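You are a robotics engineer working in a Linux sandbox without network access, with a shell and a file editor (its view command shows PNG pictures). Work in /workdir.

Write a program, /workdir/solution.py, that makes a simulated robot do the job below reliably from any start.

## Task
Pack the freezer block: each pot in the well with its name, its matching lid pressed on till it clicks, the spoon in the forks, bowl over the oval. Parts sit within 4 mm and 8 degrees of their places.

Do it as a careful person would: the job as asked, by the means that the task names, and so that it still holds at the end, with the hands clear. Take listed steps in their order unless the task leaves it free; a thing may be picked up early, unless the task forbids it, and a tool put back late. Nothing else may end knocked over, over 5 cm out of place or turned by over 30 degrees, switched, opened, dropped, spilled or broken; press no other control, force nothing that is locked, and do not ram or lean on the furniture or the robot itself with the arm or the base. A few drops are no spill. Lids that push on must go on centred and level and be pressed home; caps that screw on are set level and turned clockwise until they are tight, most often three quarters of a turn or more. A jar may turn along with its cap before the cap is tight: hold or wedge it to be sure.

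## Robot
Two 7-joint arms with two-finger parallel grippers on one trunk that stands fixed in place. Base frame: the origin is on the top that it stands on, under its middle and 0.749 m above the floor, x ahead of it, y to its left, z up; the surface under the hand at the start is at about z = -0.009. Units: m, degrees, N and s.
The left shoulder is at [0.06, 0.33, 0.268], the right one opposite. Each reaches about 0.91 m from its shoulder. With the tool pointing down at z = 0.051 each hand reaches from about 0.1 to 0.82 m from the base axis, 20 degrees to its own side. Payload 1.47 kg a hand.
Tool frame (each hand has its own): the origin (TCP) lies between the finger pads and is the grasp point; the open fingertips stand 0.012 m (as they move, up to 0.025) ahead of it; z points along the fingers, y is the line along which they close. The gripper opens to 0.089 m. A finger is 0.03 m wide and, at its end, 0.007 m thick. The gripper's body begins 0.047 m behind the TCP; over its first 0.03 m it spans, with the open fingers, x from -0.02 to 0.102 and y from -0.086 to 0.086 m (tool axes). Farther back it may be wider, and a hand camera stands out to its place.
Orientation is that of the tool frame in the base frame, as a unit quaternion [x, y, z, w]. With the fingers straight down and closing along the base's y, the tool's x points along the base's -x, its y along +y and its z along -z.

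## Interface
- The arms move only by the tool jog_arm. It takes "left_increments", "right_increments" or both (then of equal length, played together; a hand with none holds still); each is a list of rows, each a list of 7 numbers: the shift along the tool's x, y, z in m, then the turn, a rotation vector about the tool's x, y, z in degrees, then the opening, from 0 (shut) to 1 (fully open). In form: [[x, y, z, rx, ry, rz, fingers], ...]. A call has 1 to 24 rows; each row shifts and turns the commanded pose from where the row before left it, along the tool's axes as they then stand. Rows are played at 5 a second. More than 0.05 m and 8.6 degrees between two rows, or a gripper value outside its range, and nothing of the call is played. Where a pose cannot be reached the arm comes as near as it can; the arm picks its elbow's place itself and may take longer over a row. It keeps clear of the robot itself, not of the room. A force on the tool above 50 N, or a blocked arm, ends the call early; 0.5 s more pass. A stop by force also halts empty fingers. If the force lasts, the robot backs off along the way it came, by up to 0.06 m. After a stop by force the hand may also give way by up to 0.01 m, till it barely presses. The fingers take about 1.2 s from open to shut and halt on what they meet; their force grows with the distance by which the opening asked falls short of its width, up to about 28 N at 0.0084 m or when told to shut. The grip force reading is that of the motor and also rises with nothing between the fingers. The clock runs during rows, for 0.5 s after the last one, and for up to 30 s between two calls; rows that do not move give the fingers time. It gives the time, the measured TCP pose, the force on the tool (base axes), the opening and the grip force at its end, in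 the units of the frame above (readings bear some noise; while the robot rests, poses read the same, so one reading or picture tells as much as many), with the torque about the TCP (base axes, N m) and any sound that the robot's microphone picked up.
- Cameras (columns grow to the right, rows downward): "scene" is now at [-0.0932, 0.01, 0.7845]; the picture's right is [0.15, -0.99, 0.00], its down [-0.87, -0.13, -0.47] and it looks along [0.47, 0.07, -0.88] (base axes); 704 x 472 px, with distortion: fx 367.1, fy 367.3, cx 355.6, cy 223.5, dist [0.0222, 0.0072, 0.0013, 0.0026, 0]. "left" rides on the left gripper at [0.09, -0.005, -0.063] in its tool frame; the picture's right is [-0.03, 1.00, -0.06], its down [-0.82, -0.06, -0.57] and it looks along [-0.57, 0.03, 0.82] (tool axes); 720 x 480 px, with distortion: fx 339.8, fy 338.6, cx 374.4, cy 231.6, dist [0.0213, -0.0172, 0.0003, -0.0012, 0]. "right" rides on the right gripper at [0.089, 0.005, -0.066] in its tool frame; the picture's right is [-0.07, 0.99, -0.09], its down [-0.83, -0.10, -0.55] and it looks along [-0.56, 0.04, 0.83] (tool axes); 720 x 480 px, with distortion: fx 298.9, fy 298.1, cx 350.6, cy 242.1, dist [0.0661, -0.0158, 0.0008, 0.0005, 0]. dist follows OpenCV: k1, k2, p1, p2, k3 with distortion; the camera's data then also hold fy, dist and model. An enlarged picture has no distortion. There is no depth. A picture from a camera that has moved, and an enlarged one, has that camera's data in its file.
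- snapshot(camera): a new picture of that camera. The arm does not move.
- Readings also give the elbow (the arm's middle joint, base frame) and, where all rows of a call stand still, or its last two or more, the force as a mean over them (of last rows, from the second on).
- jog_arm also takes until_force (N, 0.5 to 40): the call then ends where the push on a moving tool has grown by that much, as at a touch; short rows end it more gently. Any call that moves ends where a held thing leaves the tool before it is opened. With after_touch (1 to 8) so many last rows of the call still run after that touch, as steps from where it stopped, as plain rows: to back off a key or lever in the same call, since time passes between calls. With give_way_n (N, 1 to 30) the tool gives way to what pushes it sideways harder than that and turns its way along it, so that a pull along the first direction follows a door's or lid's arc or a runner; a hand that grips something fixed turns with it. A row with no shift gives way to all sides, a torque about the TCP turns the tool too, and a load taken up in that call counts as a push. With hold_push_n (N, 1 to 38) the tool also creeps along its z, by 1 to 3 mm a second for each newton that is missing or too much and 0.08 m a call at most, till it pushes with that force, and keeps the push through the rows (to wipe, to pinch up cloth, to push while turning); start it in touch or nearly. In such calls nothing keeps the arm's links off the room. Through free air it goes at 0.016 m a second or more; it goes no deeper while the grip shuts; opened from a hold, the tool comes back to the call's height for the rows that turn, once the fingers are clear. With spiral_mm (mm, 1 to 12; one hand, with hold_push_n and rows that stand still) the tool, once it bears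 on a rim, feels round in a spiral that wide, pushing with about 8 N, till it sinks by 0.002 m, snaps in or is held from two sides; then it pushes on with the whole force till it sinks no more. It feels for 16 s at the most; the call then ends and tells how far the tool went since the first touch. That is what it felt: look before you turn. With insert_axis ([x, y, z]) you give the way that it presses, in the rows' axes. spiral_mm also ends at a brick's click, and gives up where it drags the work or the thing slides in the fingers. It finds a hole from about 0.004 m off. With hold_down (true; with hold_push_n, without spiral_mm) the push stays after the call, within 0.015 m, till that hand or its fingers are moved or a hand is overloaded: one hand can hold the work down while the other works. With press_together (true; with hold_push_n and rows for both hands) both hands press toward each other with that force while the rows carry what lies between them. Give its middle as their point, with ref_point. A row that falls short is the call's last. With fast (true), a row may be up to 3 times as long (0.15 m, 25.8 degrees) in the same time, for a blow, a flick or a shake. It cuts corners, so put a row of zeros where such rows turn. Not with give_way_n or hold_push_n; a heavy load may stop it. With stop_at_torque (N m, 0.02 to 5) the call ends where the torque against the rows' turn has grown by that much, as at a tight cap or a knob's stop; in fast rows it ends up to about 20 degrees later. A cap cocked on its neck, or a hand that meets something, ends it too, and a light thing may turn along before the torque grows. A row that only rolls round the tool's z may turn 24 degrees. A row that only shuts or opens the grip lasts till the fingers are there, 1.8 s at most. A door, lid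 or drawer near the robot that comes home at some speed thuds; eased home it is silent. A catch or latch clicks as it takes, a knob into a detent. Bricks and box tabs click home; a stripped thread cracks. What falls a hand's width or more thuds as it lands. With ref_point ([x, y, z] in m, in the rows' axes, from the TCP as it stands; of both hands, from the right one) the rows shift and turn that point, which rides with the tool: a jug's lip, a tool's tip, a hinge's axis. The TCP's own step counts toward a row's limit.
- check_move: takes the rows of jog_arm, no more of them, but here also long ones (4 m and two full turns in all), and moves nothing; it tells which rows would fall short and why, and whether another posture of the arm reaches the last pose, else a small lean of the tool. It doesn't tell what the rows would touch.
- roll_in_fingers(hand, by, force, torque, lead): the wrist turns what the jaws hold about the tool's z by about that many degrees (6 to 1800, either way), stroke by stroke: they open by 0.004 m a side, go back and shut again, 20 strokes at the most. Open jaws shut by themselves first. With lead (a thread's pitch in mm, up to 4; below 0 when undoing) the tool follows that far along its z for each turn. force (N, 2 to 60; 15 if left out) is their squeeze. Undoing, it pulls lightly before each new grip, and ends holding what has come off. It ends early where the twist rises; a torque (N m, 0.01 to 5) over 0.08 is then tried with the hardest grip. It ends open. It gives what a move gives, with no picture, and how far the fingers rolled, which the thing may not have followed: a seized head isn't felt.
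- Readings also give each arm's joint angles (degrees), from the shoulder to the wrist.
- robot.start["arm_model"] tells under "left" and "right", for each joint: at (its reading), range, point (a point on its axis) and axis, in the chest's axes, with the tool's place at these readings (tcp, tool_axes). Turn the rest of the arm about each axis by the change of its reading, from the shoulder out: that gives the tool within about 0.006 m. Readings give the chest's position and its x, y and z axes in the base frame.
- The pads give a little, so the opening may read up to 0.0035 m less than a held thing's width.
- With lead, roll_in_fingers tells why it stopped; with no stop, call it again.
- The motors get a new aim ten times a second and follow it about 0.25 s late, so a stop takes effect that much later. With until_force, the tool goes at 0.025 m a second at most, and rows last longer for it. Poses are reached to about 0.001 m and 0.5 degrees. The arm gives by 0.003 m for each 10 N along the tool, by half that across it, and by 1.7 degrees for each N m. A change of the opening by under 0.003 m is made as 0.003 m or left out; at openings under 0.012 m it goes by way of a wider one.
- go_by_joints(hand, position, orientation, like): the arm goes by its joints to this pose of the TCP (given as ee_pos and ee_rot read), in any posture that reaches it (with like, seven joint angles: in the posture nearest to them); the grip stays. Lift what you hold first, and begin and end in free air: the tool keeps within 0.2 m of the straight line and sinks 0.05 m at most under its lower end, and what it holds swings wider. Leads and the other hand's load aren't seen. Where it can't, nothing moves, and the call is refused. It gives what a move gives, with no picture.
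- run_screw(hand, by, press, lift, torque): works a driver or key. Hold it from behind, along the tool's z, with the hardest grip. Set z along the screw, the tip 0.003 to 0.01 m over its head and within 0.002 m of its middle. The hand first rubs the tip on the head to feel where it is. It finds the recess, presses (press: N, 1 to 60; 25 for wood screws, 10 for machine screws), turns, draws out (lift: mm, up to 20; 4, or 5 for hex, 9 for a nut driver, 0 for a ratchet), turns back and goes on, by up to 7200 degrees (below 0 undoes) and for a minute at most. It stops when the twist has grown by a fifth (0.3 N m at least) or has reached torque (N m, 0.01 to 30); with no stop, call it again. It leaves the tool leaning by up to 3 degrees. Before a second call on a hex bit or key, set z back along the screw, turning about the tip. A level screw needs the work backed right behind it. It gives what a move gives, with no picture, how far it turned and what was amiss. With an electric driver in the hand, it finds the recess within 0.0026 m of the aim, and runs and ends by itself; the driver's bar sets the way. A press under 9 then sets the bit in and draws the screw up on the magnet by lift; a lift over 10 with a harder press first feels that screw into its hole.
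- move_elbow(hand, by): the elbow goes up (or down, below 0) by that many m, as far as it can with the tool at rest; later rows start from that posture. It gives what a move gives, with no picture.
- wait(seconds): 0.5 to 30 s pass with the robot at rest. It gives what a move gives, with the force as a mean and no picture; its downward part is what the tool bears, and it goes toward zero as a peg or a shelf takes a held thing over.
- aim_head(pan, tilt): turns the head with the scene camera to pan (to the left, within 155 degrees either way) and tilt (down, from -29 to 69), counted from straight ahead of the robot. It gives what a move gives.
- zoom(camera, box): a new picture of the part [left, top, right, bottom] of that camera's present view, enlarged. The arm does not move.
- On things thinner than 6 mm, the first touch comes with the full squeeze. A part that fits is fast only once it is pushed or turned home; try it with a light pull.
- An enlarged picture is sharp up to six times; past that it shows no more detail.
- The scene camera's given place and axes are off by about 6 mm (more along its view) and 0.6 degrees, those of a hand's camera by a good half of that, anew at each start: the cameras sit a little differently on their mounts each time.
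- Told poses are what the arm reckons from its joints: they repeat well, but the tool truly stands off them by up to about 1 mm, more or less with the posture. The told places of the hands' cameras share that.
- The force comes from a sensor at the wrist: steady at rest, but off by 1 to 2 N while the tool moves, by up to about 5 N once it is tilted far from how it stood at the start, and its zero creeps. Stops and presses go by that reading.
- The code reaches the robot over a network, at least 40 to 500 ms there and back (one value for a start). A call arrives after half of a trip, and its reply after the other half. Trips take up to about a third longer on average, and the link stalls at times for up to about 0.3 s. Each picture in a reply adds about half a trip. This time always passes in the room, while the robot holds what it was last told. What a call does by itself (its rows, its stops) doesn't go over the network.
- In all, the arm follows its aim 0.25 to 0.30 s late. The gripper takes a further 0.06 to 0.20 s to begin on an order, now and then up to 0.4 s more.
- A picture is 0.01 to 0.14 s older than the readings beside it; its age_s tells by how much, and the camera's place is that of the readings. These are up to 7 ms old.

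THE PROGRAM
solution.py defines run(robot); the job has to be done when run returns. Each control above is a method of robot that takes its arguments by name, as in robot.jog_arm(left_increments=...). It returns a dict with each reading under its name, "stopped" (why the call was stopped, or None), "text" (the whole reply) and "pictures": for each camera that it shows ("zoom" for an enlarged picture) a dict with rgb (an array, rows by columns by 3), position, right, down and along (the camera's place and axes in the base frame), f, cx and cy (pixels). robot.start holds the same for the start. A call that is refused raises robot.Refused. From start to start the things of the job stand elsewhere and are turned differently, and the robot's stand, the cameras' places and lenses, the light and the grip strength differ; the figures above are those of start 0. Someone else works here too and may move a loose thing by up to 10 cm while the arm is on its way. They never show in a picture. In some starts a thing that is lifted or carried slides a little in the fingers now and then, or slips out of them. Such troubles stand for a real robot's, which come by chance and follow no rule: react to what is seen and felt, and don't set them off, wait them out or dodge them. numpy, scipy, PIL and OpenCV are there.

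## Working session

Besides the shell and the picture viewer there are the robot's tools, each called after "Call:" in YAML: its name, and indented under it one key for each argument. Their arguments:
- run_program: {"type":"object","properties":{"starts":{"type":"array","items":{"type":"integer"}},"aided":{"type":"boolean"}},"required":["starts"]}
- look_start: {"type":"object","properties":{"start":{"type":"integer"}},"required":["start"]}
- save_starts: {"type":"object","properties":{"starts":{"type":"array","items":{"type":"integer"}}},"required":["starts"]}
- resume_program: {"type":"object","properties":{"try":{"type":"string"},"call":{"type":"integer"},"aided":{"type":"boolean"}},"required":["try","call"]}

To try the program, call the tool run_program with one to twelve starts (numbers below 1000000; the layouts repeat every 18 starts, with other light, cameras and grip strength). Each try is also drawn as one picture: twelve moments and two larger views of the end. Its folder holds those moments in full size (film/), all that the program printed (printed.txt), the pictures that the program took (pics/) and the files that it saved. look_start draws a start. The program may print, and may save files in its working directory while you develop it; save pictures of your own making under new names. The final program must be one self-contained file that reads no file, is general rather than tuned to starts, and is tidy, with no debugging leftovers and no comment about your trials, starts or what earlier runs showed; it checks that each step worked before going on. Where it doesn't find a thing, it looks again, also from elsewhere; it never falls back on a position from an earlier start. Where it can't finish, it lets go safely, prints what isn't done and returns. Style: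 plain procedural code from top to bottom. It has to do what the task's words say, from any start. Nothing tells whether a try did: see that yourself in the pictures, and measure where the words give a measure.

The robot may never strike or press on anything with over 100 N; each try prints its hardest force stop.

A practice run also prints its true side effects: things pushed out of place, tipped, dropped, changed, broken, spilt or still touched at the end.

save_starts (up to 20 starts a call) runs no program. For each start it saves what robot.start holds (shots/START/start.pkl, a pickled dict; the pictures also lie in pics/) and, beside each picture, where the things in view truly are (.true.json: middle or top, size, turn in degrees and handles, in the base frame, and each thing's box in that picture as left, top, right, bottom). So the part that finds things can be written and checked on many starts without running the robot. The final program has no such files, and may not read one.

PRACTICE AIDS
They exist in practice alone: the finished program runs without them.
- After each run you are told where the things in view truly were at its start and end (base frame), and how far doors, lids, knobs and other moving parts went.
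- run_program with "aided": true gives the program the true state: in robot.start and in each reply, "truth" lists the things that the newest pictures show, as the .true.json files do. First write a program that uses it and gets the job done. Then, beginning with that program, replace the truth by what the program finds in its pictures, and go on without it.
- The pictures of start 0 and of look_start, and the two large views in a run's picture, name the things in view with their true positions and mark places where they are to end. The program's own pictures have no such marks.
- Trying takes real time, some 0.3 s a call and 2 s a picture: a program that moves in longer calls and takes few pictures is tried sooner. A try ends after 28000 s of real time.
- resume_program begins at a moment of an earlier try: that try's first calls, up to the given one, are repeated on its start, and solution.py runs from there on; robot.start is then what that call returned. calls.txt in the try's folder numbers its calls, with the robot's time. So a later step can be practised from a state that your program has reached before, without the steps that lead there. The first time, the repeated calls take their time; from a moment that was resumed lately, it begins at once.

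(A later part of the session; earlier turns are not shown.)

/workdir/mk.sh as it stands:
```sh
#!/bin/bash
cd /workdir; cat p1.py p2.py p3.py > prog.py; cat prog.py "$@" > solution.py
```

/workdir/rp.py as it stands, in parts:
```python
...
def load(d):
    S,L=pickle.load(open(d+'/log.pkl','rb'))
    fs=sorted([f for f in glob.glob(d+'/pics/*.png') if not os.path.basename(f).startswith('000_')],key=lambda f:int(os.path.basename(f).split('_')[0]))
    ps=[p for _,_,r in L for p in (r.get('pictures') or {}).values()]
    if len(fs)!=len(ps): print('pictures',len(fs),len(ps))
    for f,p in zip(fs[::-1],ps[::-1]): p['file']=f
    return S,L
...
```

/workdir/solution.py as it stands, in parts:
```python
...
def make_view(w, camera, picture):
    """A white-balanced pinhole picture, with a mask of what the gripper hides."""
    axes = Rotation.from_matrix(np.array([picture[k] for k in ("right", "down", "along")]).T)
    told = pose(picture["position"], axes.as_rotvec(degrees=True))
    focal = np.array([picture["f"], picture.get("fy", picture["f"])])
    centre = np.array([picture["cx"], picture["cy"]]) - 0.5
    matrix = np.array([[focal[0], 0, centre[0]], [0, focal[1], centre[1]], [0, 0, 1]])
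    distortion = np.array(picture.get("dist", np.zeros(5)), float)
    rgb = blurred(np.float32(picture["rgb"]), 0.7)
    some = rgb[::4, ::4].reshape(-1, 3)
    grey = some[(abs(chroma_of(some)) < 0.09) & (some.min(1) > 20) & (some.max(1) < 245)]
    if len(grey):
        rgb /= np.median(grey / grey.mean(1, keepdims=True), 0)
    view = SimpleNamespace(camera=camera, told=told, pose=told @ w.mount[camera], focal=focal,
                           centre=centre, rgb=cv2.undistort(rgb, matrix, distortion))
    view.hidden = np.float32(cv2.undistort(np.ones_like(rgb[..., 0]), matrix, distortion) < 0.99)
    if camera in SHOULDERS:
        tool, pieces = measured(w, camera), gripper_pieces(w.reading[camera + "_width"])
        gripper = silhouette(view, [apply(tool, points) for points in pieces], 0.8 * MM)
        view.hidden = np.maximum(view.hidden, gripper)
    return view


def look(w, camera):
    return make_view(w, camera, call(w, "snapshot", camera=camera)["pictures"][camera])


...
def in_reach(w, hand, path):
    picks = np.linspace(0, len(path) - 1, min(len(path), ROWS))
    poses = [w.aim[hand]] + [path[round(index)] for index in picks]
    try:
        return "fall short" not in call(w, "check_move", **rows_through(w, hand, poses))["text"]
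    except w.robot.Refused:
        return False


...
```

```bash
cd /workdir; python - <<'E'
import glob,cv2,numpy as np
ims=[]
for s in (1008,2017,3027,4037,5047,6057,7066,8075,9085,10094,11104,12113):
    f=sorted(glob.glob(f'runs/039_start{s}/pics/*zoom.png'))[-1]
    im=cv2.imread(f); h,w=im.shape[:2]; im=cv2.resize(im[:,(w-h)//2:(w+h)//2],(420,420),interpolation=cv2.INTER_AREA)
    cv2.putText(im,str(s),(4,18),0,.6,(0,255,255),2); ims.append(im)
cv2.imwrite('o.png',np.vstack([np.hstack(ims[i:i+4]) for i in (0,4,8)]))
F=sorted(glob.glob('runs/039_start8075/pics/*scene.png'))[2:]
ims=[]
import json
for f in F[:24]:
    j=json.load(open(f[:-4]+'.json')); d=np.array([.387,.029,.02])-j['position']; z=d@j['along']
    u,v=int(j['cx']+j['f']*(d@j['right'])/z),int(j['cy']+j['f']*(d@j['down'])/z)
    im=cv2.resize(cv2.imread(f)[v-85:v+85,u-85:u+85],(220,220)); cv2.line(im,(0,110),(220,110),(0,0,255),1); cv2.putText(im,f.split('/')[-1][:3],(2,14),0,.5,(0,255,255),1); ims.append(im)
ims+=[0*ims[0]]*(-len(ims)%6)
cv2.imwrite('o2.png',np.vstack([np.hstack(ims[i:i+6]) for i in range(0,len(ims),6)]))
rows=[l.split() for l in open('runs/039_start8075/calls.txt')];t=0;out=''
for r in rows:
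    n,tt,k=int(r[0]),float(r[1]),r[3]
    if k=='check_move': out+='\n%d: '%n
    out+=({'snapshot':'s','zoom':'z','check_move':'c'}.get(k) or '%s%.1f'%(k[0].upper(),tt-t))+' '; t=tt
print(*out.split('\n')[1:16],sep='\n')
E
```

```text
102: c s J2.5 s J2.9 J1.6 s 
109: c J5.4 J1.4 s J1.4 J3.1 J1.5 J1.4 s J3.6 G1.4 
120: c s J1.8 s J3.1 J1.6 s 
127: c J2.6 s J1.8 J2.0 J12.4 J1.3 J1.4 J1.4 s J3.5 G1.7 
139: c s J1.7 s J3.1 J1.4 s 
146: c J5.4 J1.4 s J1.4 J1.9 J14.7 J1.1 J1.4 J1.4 s J3.1 G1.9 G2.0 
160: c s J2.5 s J3.3 J1.6 s 
167: c J5.0 s J1.4 J3.2 J1.4 J1.4 s J3.1 G1.6 
177: c s J1.8 s J3.1 J1.6 s 
184: c J5.4 J1.6 s J1.3 J1.9 J17.8 J1.3 J1.4 J1.4 s J3.8 G2.0 
197: c s J2.5 s J3.1 J1.6 s 
204: c J5.0 s J1.4 J1.9 J3.0 J1.2 J1.6 J1.4 s J3.5 G2.3 
216: c s J2.7 s J2.9 J1.6 s 
223: c J2.4 s J1.4 J2.2 J1.4 J1.2 s 
231: c J1.8 J1.0 J2.0 J2.4 J3.1 J1.2 J3.8 G1.5 
```

View /workdir/o.png

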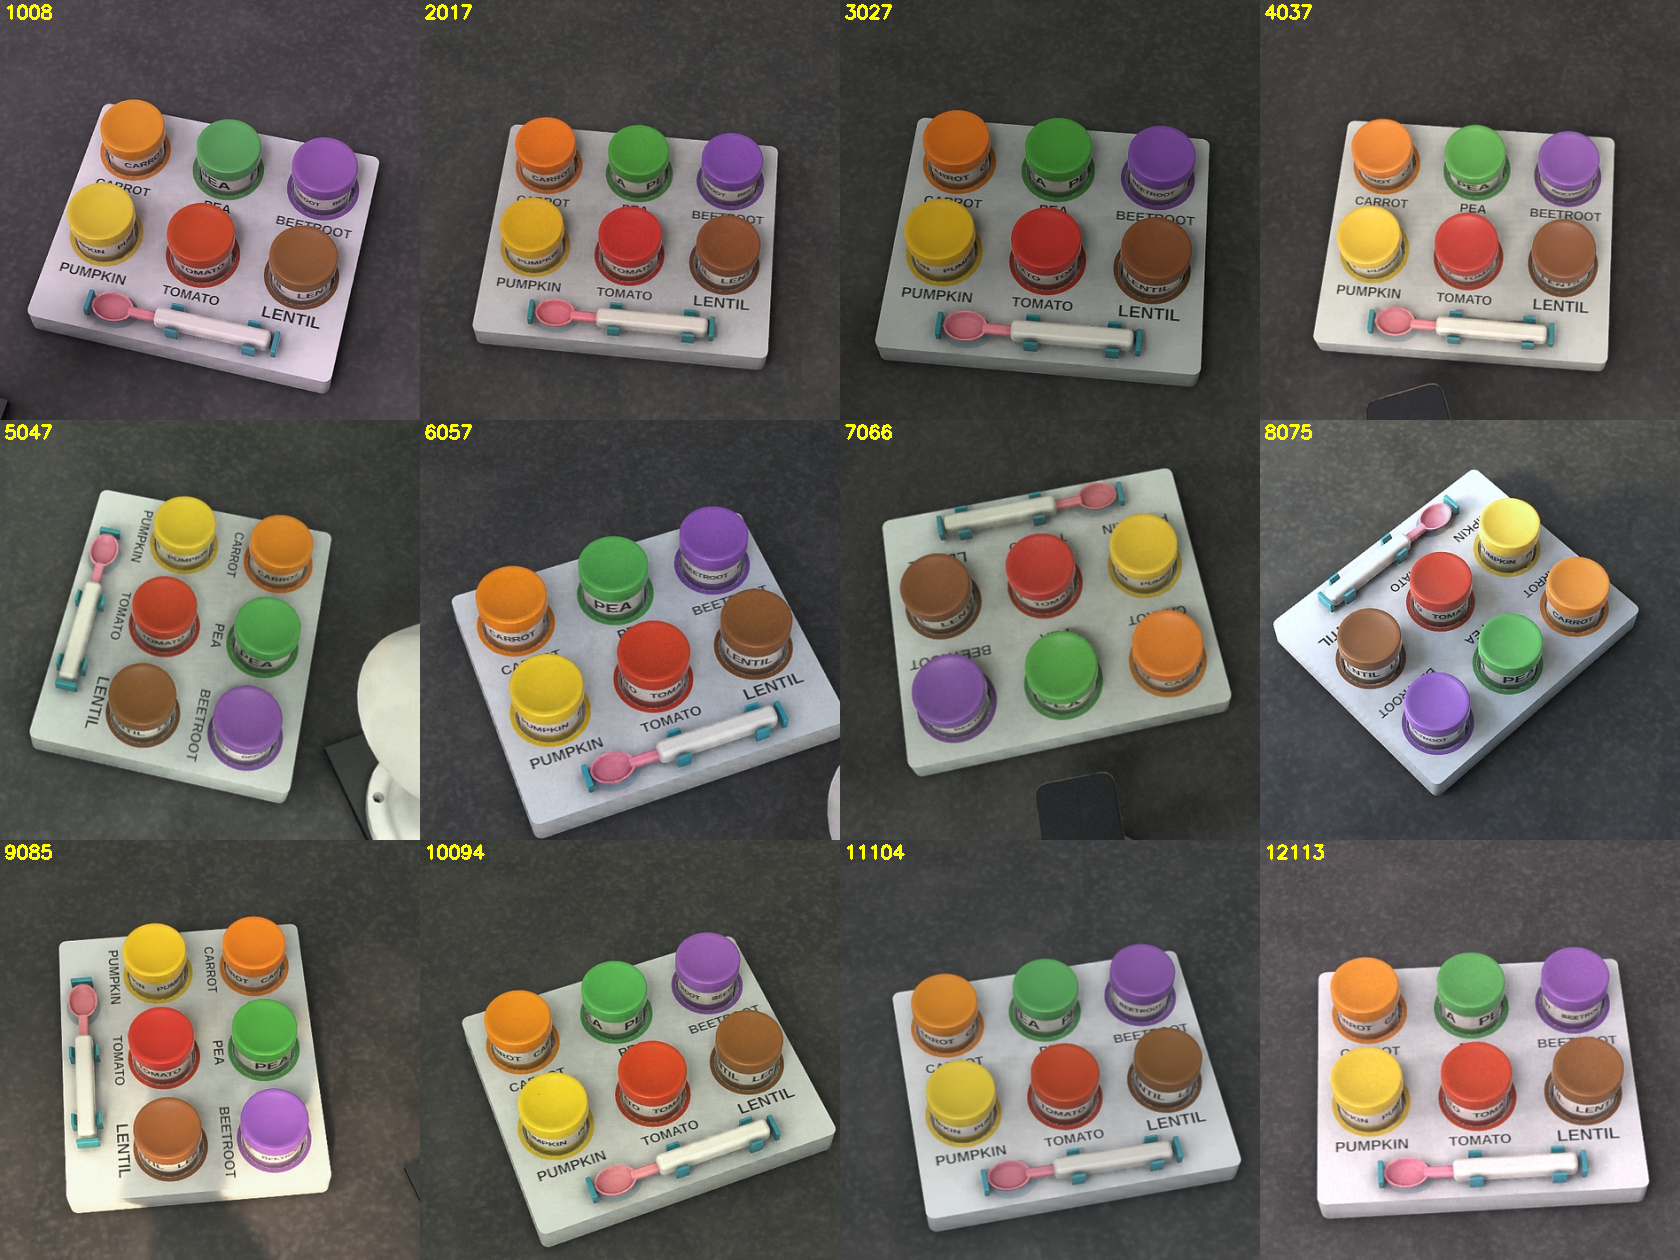

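View /workdir/o2.png

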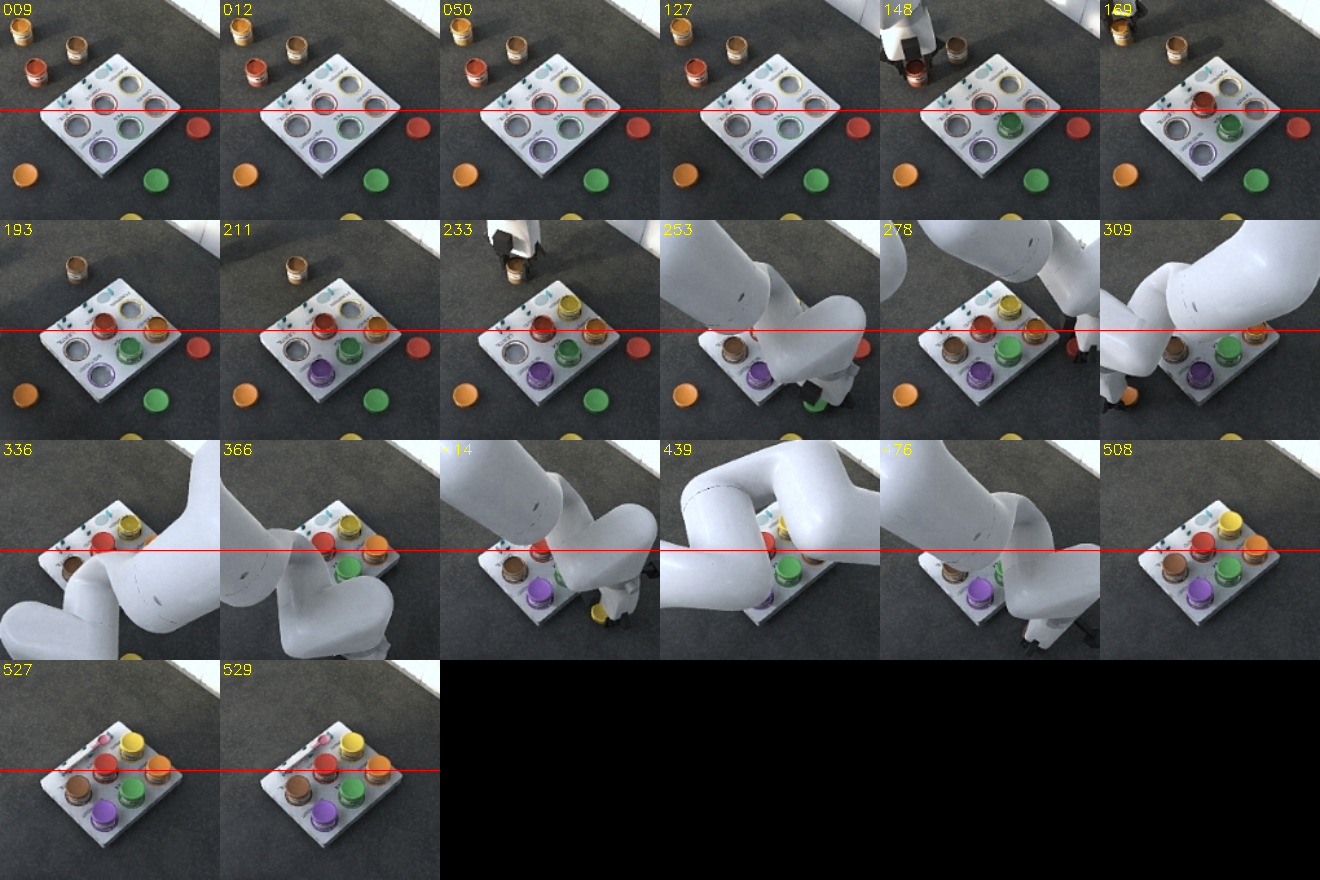

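```bash
cd /workdir; ./mk.sh dev.py
```

```text
(no output)
```

Call:
run_program:
  starts: [8075,4037]
  aided: true

```text
start 8075: the program ran to its end; ended at 625 s after 432 calls; force stops 0; side effects: none; picture: runs/040_start8075/film.png
truly, at the start (base frame, m): freezer block middle [0.387, 0.029, 0.015], turned 137.0 degrees; carrot pot middle [0.584, 0.248, 0.019], turned 177.0 degrees; pea pot middle [0.389, 0.482, 0.019], turned 129.0 degrees; beetroot pot middle [0.277, 0.432, 0.019], turned -48.0 degrees; pumpkin pot middle [0.551, 0.356, 0.019], turned 160.0 degrees; tomato pot middle [0.471, 0.198, 0.019], turned -38.0 degrees; lentil pot middle [0.54, 0.116, 0.019], turned 111.0 degrees; weaning spoon middle [-0.072, -0.12, 0.004], turned -15.0 degrees; orange pot lid middle [0.23, 0.19, 0.003], turned 33.0 degrees; green pot lid middle [0.237, -0.074, 0.003], turned 170.0 degrees; purple pot lid middle [0.09, 0.116, 0.003], turned -29.0 degrees; yellow pot lid middle [0.138, -0.028, 0.003], turned 90.0 degrees; red pot lid middle [0.365, -0.16, 0.003], turned 122.0 degrees; brown pot lid middle [0.281, -0.329, 0.003], turned -59.0 degrees
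truly, at the end (base frame, m): freezer block middle [0.388, 0.029, 0.015], turned 137.0 degrees; carrot pot middle [0.405, -0.066, 0.027], turned 138.0 degrees; pea pot middle [0.348, -0.015, 0.027], turned 58.0 degrees; beetroot pot middle [0.291, 0.038, 0.027], turned -98.0 degrees; pumpkin pot middle [0.457, -0.009, 0.027], turned 168.0 degrees; tomato pot middle [0.401, 0.043, 0.027], turned -46.0 degrees; lentil pot middle [0.345, 0.096, 0.027], turned 96.0 degrees; weaning spoon middle [0.442, 0.089, 0.027], turned 137.0 degrees; orange pot lid middle [0.405, -0.066, 0.049], turned -1.0 degrees; green pot lid middle [0.348, -0.015, 0.049], turned 155.0 degrees; purple pot lid middle [0.291, 0.038, 0.049], turned -69.0 degrees; yellow pot lid middle [0.457, -0.009, 0.049], turned 128.0 degrees; red pot lid middle [0.401, 0.043, 0.049], turned 140.0 degrees; brown pot lid middle [0.345, 0.096, 0.049], turned -56.0 degrees
The lentil lid slipped out of the fingers.
The freezer block is packed.
calls 432 cpu 57

start 4037: the program ran to its end; ended at 678 s after 377 calls; force stops 0; side effects: none; picture: runs/040_start4037/film.png
truly, at the start (base frame, m): freezer block middle [0.209, -0.091, 0.017], turned -110.0 degrees; carrot pot middle [0.138, 0.17, 0.021], turned 19.0 degrees; pea pot middle [0.446, 0.251, 0.021], turned 177.0 degrees; beetroot pot middle [0.422, -0.059, 0.021], turned -72.0 degrees; pumpkin pot middle [0.323, 0.085, 0.021], turned 171.0 degrees; tomato pot middle [0.551, 0.027, 0.021], turned -55.0 degrees; lentil pot middle [0.405, 0.057, 0.021], turned 167.0 degrees; weaning spoon middle [0.303, -0.505, 0.006], turned -78.0 degrees; orange pot lid middle [0.488, -0.33, 0.005], turned -44.0 degrees; green pot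 lid middle [0.158, -0.466, 0.005], turned -79.0 degrees; purple pot lid middle [0.398, -0.512, 0.005], turned 99.0 degrees; yellow pot lid middle [0.433, -0.184, 0.005], turned -17.0 degrees; red pot lid middle [0.358, -0.316, 0.005], turned -32.0 degrees; brown pot lid middle [0.293, -0.379, 0.005], turned -126.0 degrees
truly, at the end (base frame, m): freezer block middle [0.207, -0.089, 0.017], turned -111.0 degrees; carrot pot middle [0.29, -0.039, 0.029], turned 9.0 degrees; pea pot middle [0.263, -0.109, 0.029], turned 124.0 degrees; beetroot pot middle [0.236, -0.181, 0.029], turned -83.0 degrees; pumpkin pot middle [0.217, -0.011, 0.029], turned 174.0 degrees; tomato pot middle [0.19, -0.082, 0.029], turned -78.0 degrees; lentil pot middle [0.163, -0.153, 0.029], turned 131.0 degrees; weaning spoon middle [0.133, -0.061, 0.029], turned -111.0 degrees; orange pot lid middle [0.29, -0.039, 0.051], turned 13.0 degrees; green pot lid middle [0.263, -0.109, 0.051], turned 17.0 degrees; purple pot lid middle [0.236, -0.181, 0.051], turned 163.0 degrees; yellow pot lid middle [0.217, -0.011, 0.051], turned 9.0 degrees; red pot lid middle [0.19, -0.082, 0.051], turned -5.0 degrees; brown pot lid middle [0.163, -0.153, 0.051], turned -85.0 degrees
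The freezer block is packed.
calls 376 cpu 47
```

```bash
cd /workdir && ./mk.sh; for s in 8075 4037; do echo == $s; grep adjust runs/040_start$s/log.txt | tail -1 | cut -c1-260; grep -E "held .* pot|give_way_n|spiral|looks .* pot" runs/040_start$s/log.txt | head -30 | sed -E "s/\{'until_force': 9, 'give_way_n': 2\}/GW/; s/\{'hold_push_n.*\}/SPIRAL/; s/J\[[^]]*\]//; s/, /,/g" | cut -c1-150; done
```

```text
== 8075
41 47s adjust 11 srrrrrlllll [0.1, 0.23, 0.4, 0.11, 0.15, 0.48, 0.42, 0.21, 0.19, 0.28, 0.21] [374.4, 14.4, 20.5] 0.9613 table -2.6 [-0.003, 0.033] {'scene': [0.2, 0.1, -0.3], 'left': [0.8, -0.9, 2.0], 'right': [-1.9, 0.8, 1.9]}
111 134s   held [0.2,-0.6,28.2] change [-0.1,-0.9,-0.0] 0.9 pea pot [347.3,-14.5,55.5] tilt 1.2 err [1.3,0.5,0.5] truetilt 0 0.02
113 138s    move False GW left [347.9,-14.2,55.3] w47.5 F[0.0,0.3,0.1]  off [0.3,-0.2,4.8]
116 141s   looks True [0.1,-0.4,0.0] pea pot [348.2,-14.1,27.2] tilt 0.0 err [1.2,0.9,0.2] truetilt 0 0.05
128 156s   held [0.3,-0.5,28.0] change [-0.2,-0.7,0.1] 0.8 tomato pot [400.9,44.0,68.3] tilt 0.8 err [0.9,1.0,0.3] truetilt 0 0.03
130 161s    move False GW left [401.3,43.1,55.1] w46.7 F[-0.3,0.7,0.5]  off [0.6,-0.1,4.9]
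133 164s   looks True [0.7,0.3,0.0] tomato pot [401.5,43.5,27.2] tilt 0.0 err [0.5,0.5,0.2] truetilt 0 0.05
146 185s   held [-0.1,-0.4,28.9] change [0.8,-0.3,0.0] 1.3 carrot pot [404.9,-67.0,55.9] tilt 1.3 err [0.9,1.0,-0.1] truetilt 0 0.06
148 190s    move False GW left [403.9,-65.8,55.9] w47.3 F[-0.4,0.7,0.5]  off [0.3,-0.4,4.8]
151 192s   looks True [0.0,-0.3,0.0] carrot pot [404.5,-66.1,27.2] tilt 0.0 err [1.5,0.9,0.2] truetilt 0 0.07
164 211s   held [2.0,-0.4,28.0] change [-0.0,-0.7,0.3] 0.9 beetroot pot [293.4,38.2,56.3] tilt 1.0 err [1.4,1.2,0.3] truetilt 0 0.04
166 215s    move False GW left [291.6,34.7,55.0] w47.5 F[-0.2,1.0,0.8]  off [-0.3,0.4,4.9]
169 218s   looks True [-0.3,0.4,0.0] beetroot pot [291.6,37.7,27.2] tilt 0.0 err [1.6,0.7,0.2] truetilt 0 0.06
182 238s   held [-10.9,-0.5,41.2] change [-10.4,0.2,13.0] 0.4 pumpkin pot [447.7,-8.8,44.3] tilt 0.3 err [1.7,1.2,1.3] truetilt 1 0.04
184 243s    move False GW left [469.6,-8.7,69.5] w42.5 F[-1.3,0.9,1.1]  off [0.6,-0.0,6.1]
187 246s   looks True [-0.7,0.0,0.0] pumpkin pot [458.4,-8.2,27.2] tilt 0.0 err [2.4,0.8,0.2] truetilt 0 0.07
199 264s   held [-0.4,-0.7,27.6] change [-0.3,0.0,-0.2] 1.9 lentil pot [345.1,95.8,56.7] tilt 2.0 err [0.1,0.8,-0.3] truetilt 0 0.04
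201 267s    move False GW left [344.0,95.4,66.1] w47.5 F[-0.7,0.7,0.2]  off [-0.0,0.4,16.3]
202 270s    move False SPIRAL left [343.3,96.1,54.7] w47.5 F[-0.7,0.9,1.3]  off [-0.7,0.7,-11.4]
203 271s    move False GW left [343.2,96.2,54.7] w47.5 F[-0.6,1.1,1.2]  off [-0.1,0.1,4.9]
206 274s   looks True [-0.6,0.6,0.0] lentil pot [344.8,95.5,27.2] tilt 0.0 err [1.8,-0.5,0.2] truetilt 0 0.08
220 293s    move False GW left [349.5,-15.8,69.8] w49.5 F[-0.8,0.5,1.4]  off [0.8,-0.7,6.1]
245 330s    move False GW left [401.9,42.9,69.4] w48.8 F[-1.0,1.2,1.8]  off [0.6,-0.2,6.3]
274 377s    move False GW right [404.6,-66.8,70.3] w49.3 F[-0.4,-1.1,1.7]  off [0.5,-0.1,5.8]
298 411s    move False GW right [292.7,37.7,69.8] w48.8 F[-0.3,-1.2,1.8]  off [0.1,0.5,6.0]
327 456s    move False GW left [458.8,-9.2,72.6] w48.8 F[-0.9,0.3,1.6]  off [0.9,-0.5,6.7]
393 565s    move False GW right [345.9,95.5,70.2] w49.5 F[-0.3,-0.7,1.6]  off [0.6,0.7,5.4]
422 614s    move False GW right [424.8,107.1,52.1] w13.5 F[0.3,-1.1,0.8]  off [0.2,-0.2,7.3]
== 4037
39 56s adjust 11 srrrrrlllll [0.09, 0.09, 0.09, 0.1, 0.09, 0.11, 0.15, 0.28, 0.37, 0.36, 0.21] [228.2, -98.1, 22.3] 0.9491 table -0.5 [-0.001, 0.035] {'scene': [-0.6, 1.0, 5.1], 'left': [-2.8, 1.9, 1.7], 'right': [-1.2, 0.6, -6.0]}
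91 134s   held [-0.0,-0.9,29.2] change [-0.4,-1.0,0.9] 0.5 pea pot [265.0,-110.4,57.6] tilt 0.5 err [1.0,0.6,-0.4] truetilt 0 0.03
93 140s    move False GW left [263.1,-111.3,57.4] w46.7 F[0.0,0.6,0.6]  off [0.5,0.0,4.3]
96 143s   looks True [-0.1,0.1,0.0] pea pot [264.9,-111.4,28.9] tilt 0.0 err [0.9,0.6,-0.1] truetilt 0 0.05
109 167s   held [-0.7,-0.8,29.6] change [-0.5,-0.8,1.1] 0.3 tomato pot [192.2,-82.3,57.4] tilt 0.5 err [0.2,1.7,-1.6] truetilt 0 0.08
111 172s    move False GW left [191.0,-84.6,57.2] w47.3 F[0.2,0.5,0.8]  off [-0.3,0.3,3.7]
114 176s   looks True [0.5,0.1,0.0] tomato pot [191.4,-84.1,28.9] tilt 0.0 err [0.4,-0.1,-0.1] truetilt 0 0.06
130 205s   held [-2.9,0.1,28.4] change [-0.3,-0.0,0.6] 0.0 carrot pot [291.0,-40.1,56.9] tilt 0.5 err [0.0,-0.1,-1.1] truetilt 0 0.03
132 210s    move False GW right [290.1,-41.4,68.2] w46.7 F[-0.3,-0.8,-0.8]  off [-0.4,-0.2,15.8]
133 213s    move False SPIRAL right [288.1,-42.0,57.1] w46.7 F[0.9,0.0,0.7]  off [-2.0,-0.6,-11.1]
134 214s    move False GW right [288.2,-42.1,57.0] w46.7 F[0.5,-0.3,0.3]  off [0.1,-0.1,4.6]
137 218s   looks True [-1.2,-0.7,0.0] carrot pot [291.6,-39.6,28.9] tilt 0.0 err [1.6,0.4,-0.1] truetilt 0 0.05
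150 241s   held [0.2,-1.1,28.6] change [0.1,-1.0,0.5] 0.1 beetroot pot [238.6,-181.2,57.9] tilt 0.2 err [0.6,0.8,-0.1] truetilt 0 0.03
152 246s    move False GW left [237.0,-183.1,67.9] w47.3 F[0.3,0.1,-0.6]  off [-0.1,0.7,15.4]
153 255s    move False SPIRAL left [234.0,-179.6,57.7] w47.3 F[0.8,-1.2,-0.6]  off [-3.0,3.5,-10.2]
154 257s    move True GW left [234.1,-180.1,57.4] w47.3 F[1.4,-1.1,2.8]  off [0.1,-0.5,4.9]
157 260s   looks True [-0.2,2.1,0.0] beetroot pot [235.8,-182.2,28.9] tilt 0.0 err [0.8,-1.2,-0.1] truetilt 0 0.06
171 283s   held [0.1,0.3,29.6] change [-0.3,0.4,1.0] 0.3 pumpkin pot [218.2,-12.3,56.7] tilt 0.5 err [0.2,-0.3,-1.3] truetilt 0 0.03
173 287s    move False GW right [216.9,-11.2,69.5] w47.3 F[-0.5,-0.7,0.1]  off [0.0,-0.2,16.0]
174 290s    move False SPIRAL right [216.6,-12.6,57.6] w47.3 F[-0.2,-0.5,0.8]  off [-0.3,-1.4,-11.9]
175 291s    move False GW right [216.6,-12.5,57.6] w47.3 F[-0.2,-0.5,0.7]  off [0.0,0.1,4.1]
178 295s   looks True [0.1,-0.7,0.0] pumpkin pot [217.3,-11.4,28.9] tilt 0.0 err [0.3,0.6,-0.1] truetilt 0 0.06
192 320s   held [-1.2,-1.1,30.1] change [-0.8,-1.1,1.5] 1.3 lentil pot [163.3,-152.2,85.7] tilt 1.0 err [0.3,0.8,-1.3] truetilt 0 0.08
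194 325s    move False GW left [162.4,-154.3,68.9] w47.3 F[0.2,0.7,-0.1]  off [0.3,0.6,14.9]
195 328s    move False SPIRAL left [161.8,-153.4,57.5] w47.3 F[0.4,0.2,0.9]  off [-0.6,0.9,-11.4]
196 330s    move True GW left [161.9,-153.5,57.5] w47.3 F[0.0,2.5,4.6]  off [0.1,-0.1,3.5]
199 333s   looks True [0.3,1.0,0.0] lentil pot [162.9,-154.1,28.9] tilt 0.0 err [0.9,-1.1,-0.1] truetilt 0 0.07
215 363s    move False GW right [262.8,-110.3,76.0] w49.1 F[-1.0,-0.4,1.0]  off [-0.0,1.1,5.4]
239 407s    move False GW right [189.4,-82.8,75.0] w48.8 F[-0.5,-0.5,2.5]  off [0.8,0.1,5.9]
264 452s    move False GW right [292.2,-35.8,73.4] w49.6 F[-0.3,0.1,1.1]  off [0.6,1.8,7.6]
265 469s    move True SPIRAL right [289.6,-39.7,70.4] w49.6 F[2.8,1.5,8.2]  off [-2.6,-3.9,-3.0]
```

```bash
cd /workdir && cmp solution.py runs/039_start12113/solution.py && cmp solution.py final_039.py && python -m py_compile solution.py && echo "identical to the tested file"; echo "file/truth/debug references: $(grep -cE 'open\(|truth|pickle|imwrite|_say|harness' solution.py)"; grep -n "print(" solution.py; echo "slips: $(cat runs/039_start*/printed.txt | grep -c slipped) in $(grep -l slipped runs/039_start*/printed.txt | wc -l) tries; packed: $(grep -l 'is packed' runs/039_start*/printed.txt | wc -l) of $(ls -d runs/039_start* | wc -l)"
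```

```text
identical to the tested file
file/truth/debug references: 0
240:        print(f"The {name_of(w.current)} slipped out of the fingers.")
1738:            print("The freezer block was not found.")
1740:        print("A call was refused:", refusal)
1747:    print("Not done: " + ", ".join(left) if left else "The freezer block is packed.")
slips: 14 in 7 tries; packed: 12 of 12
```

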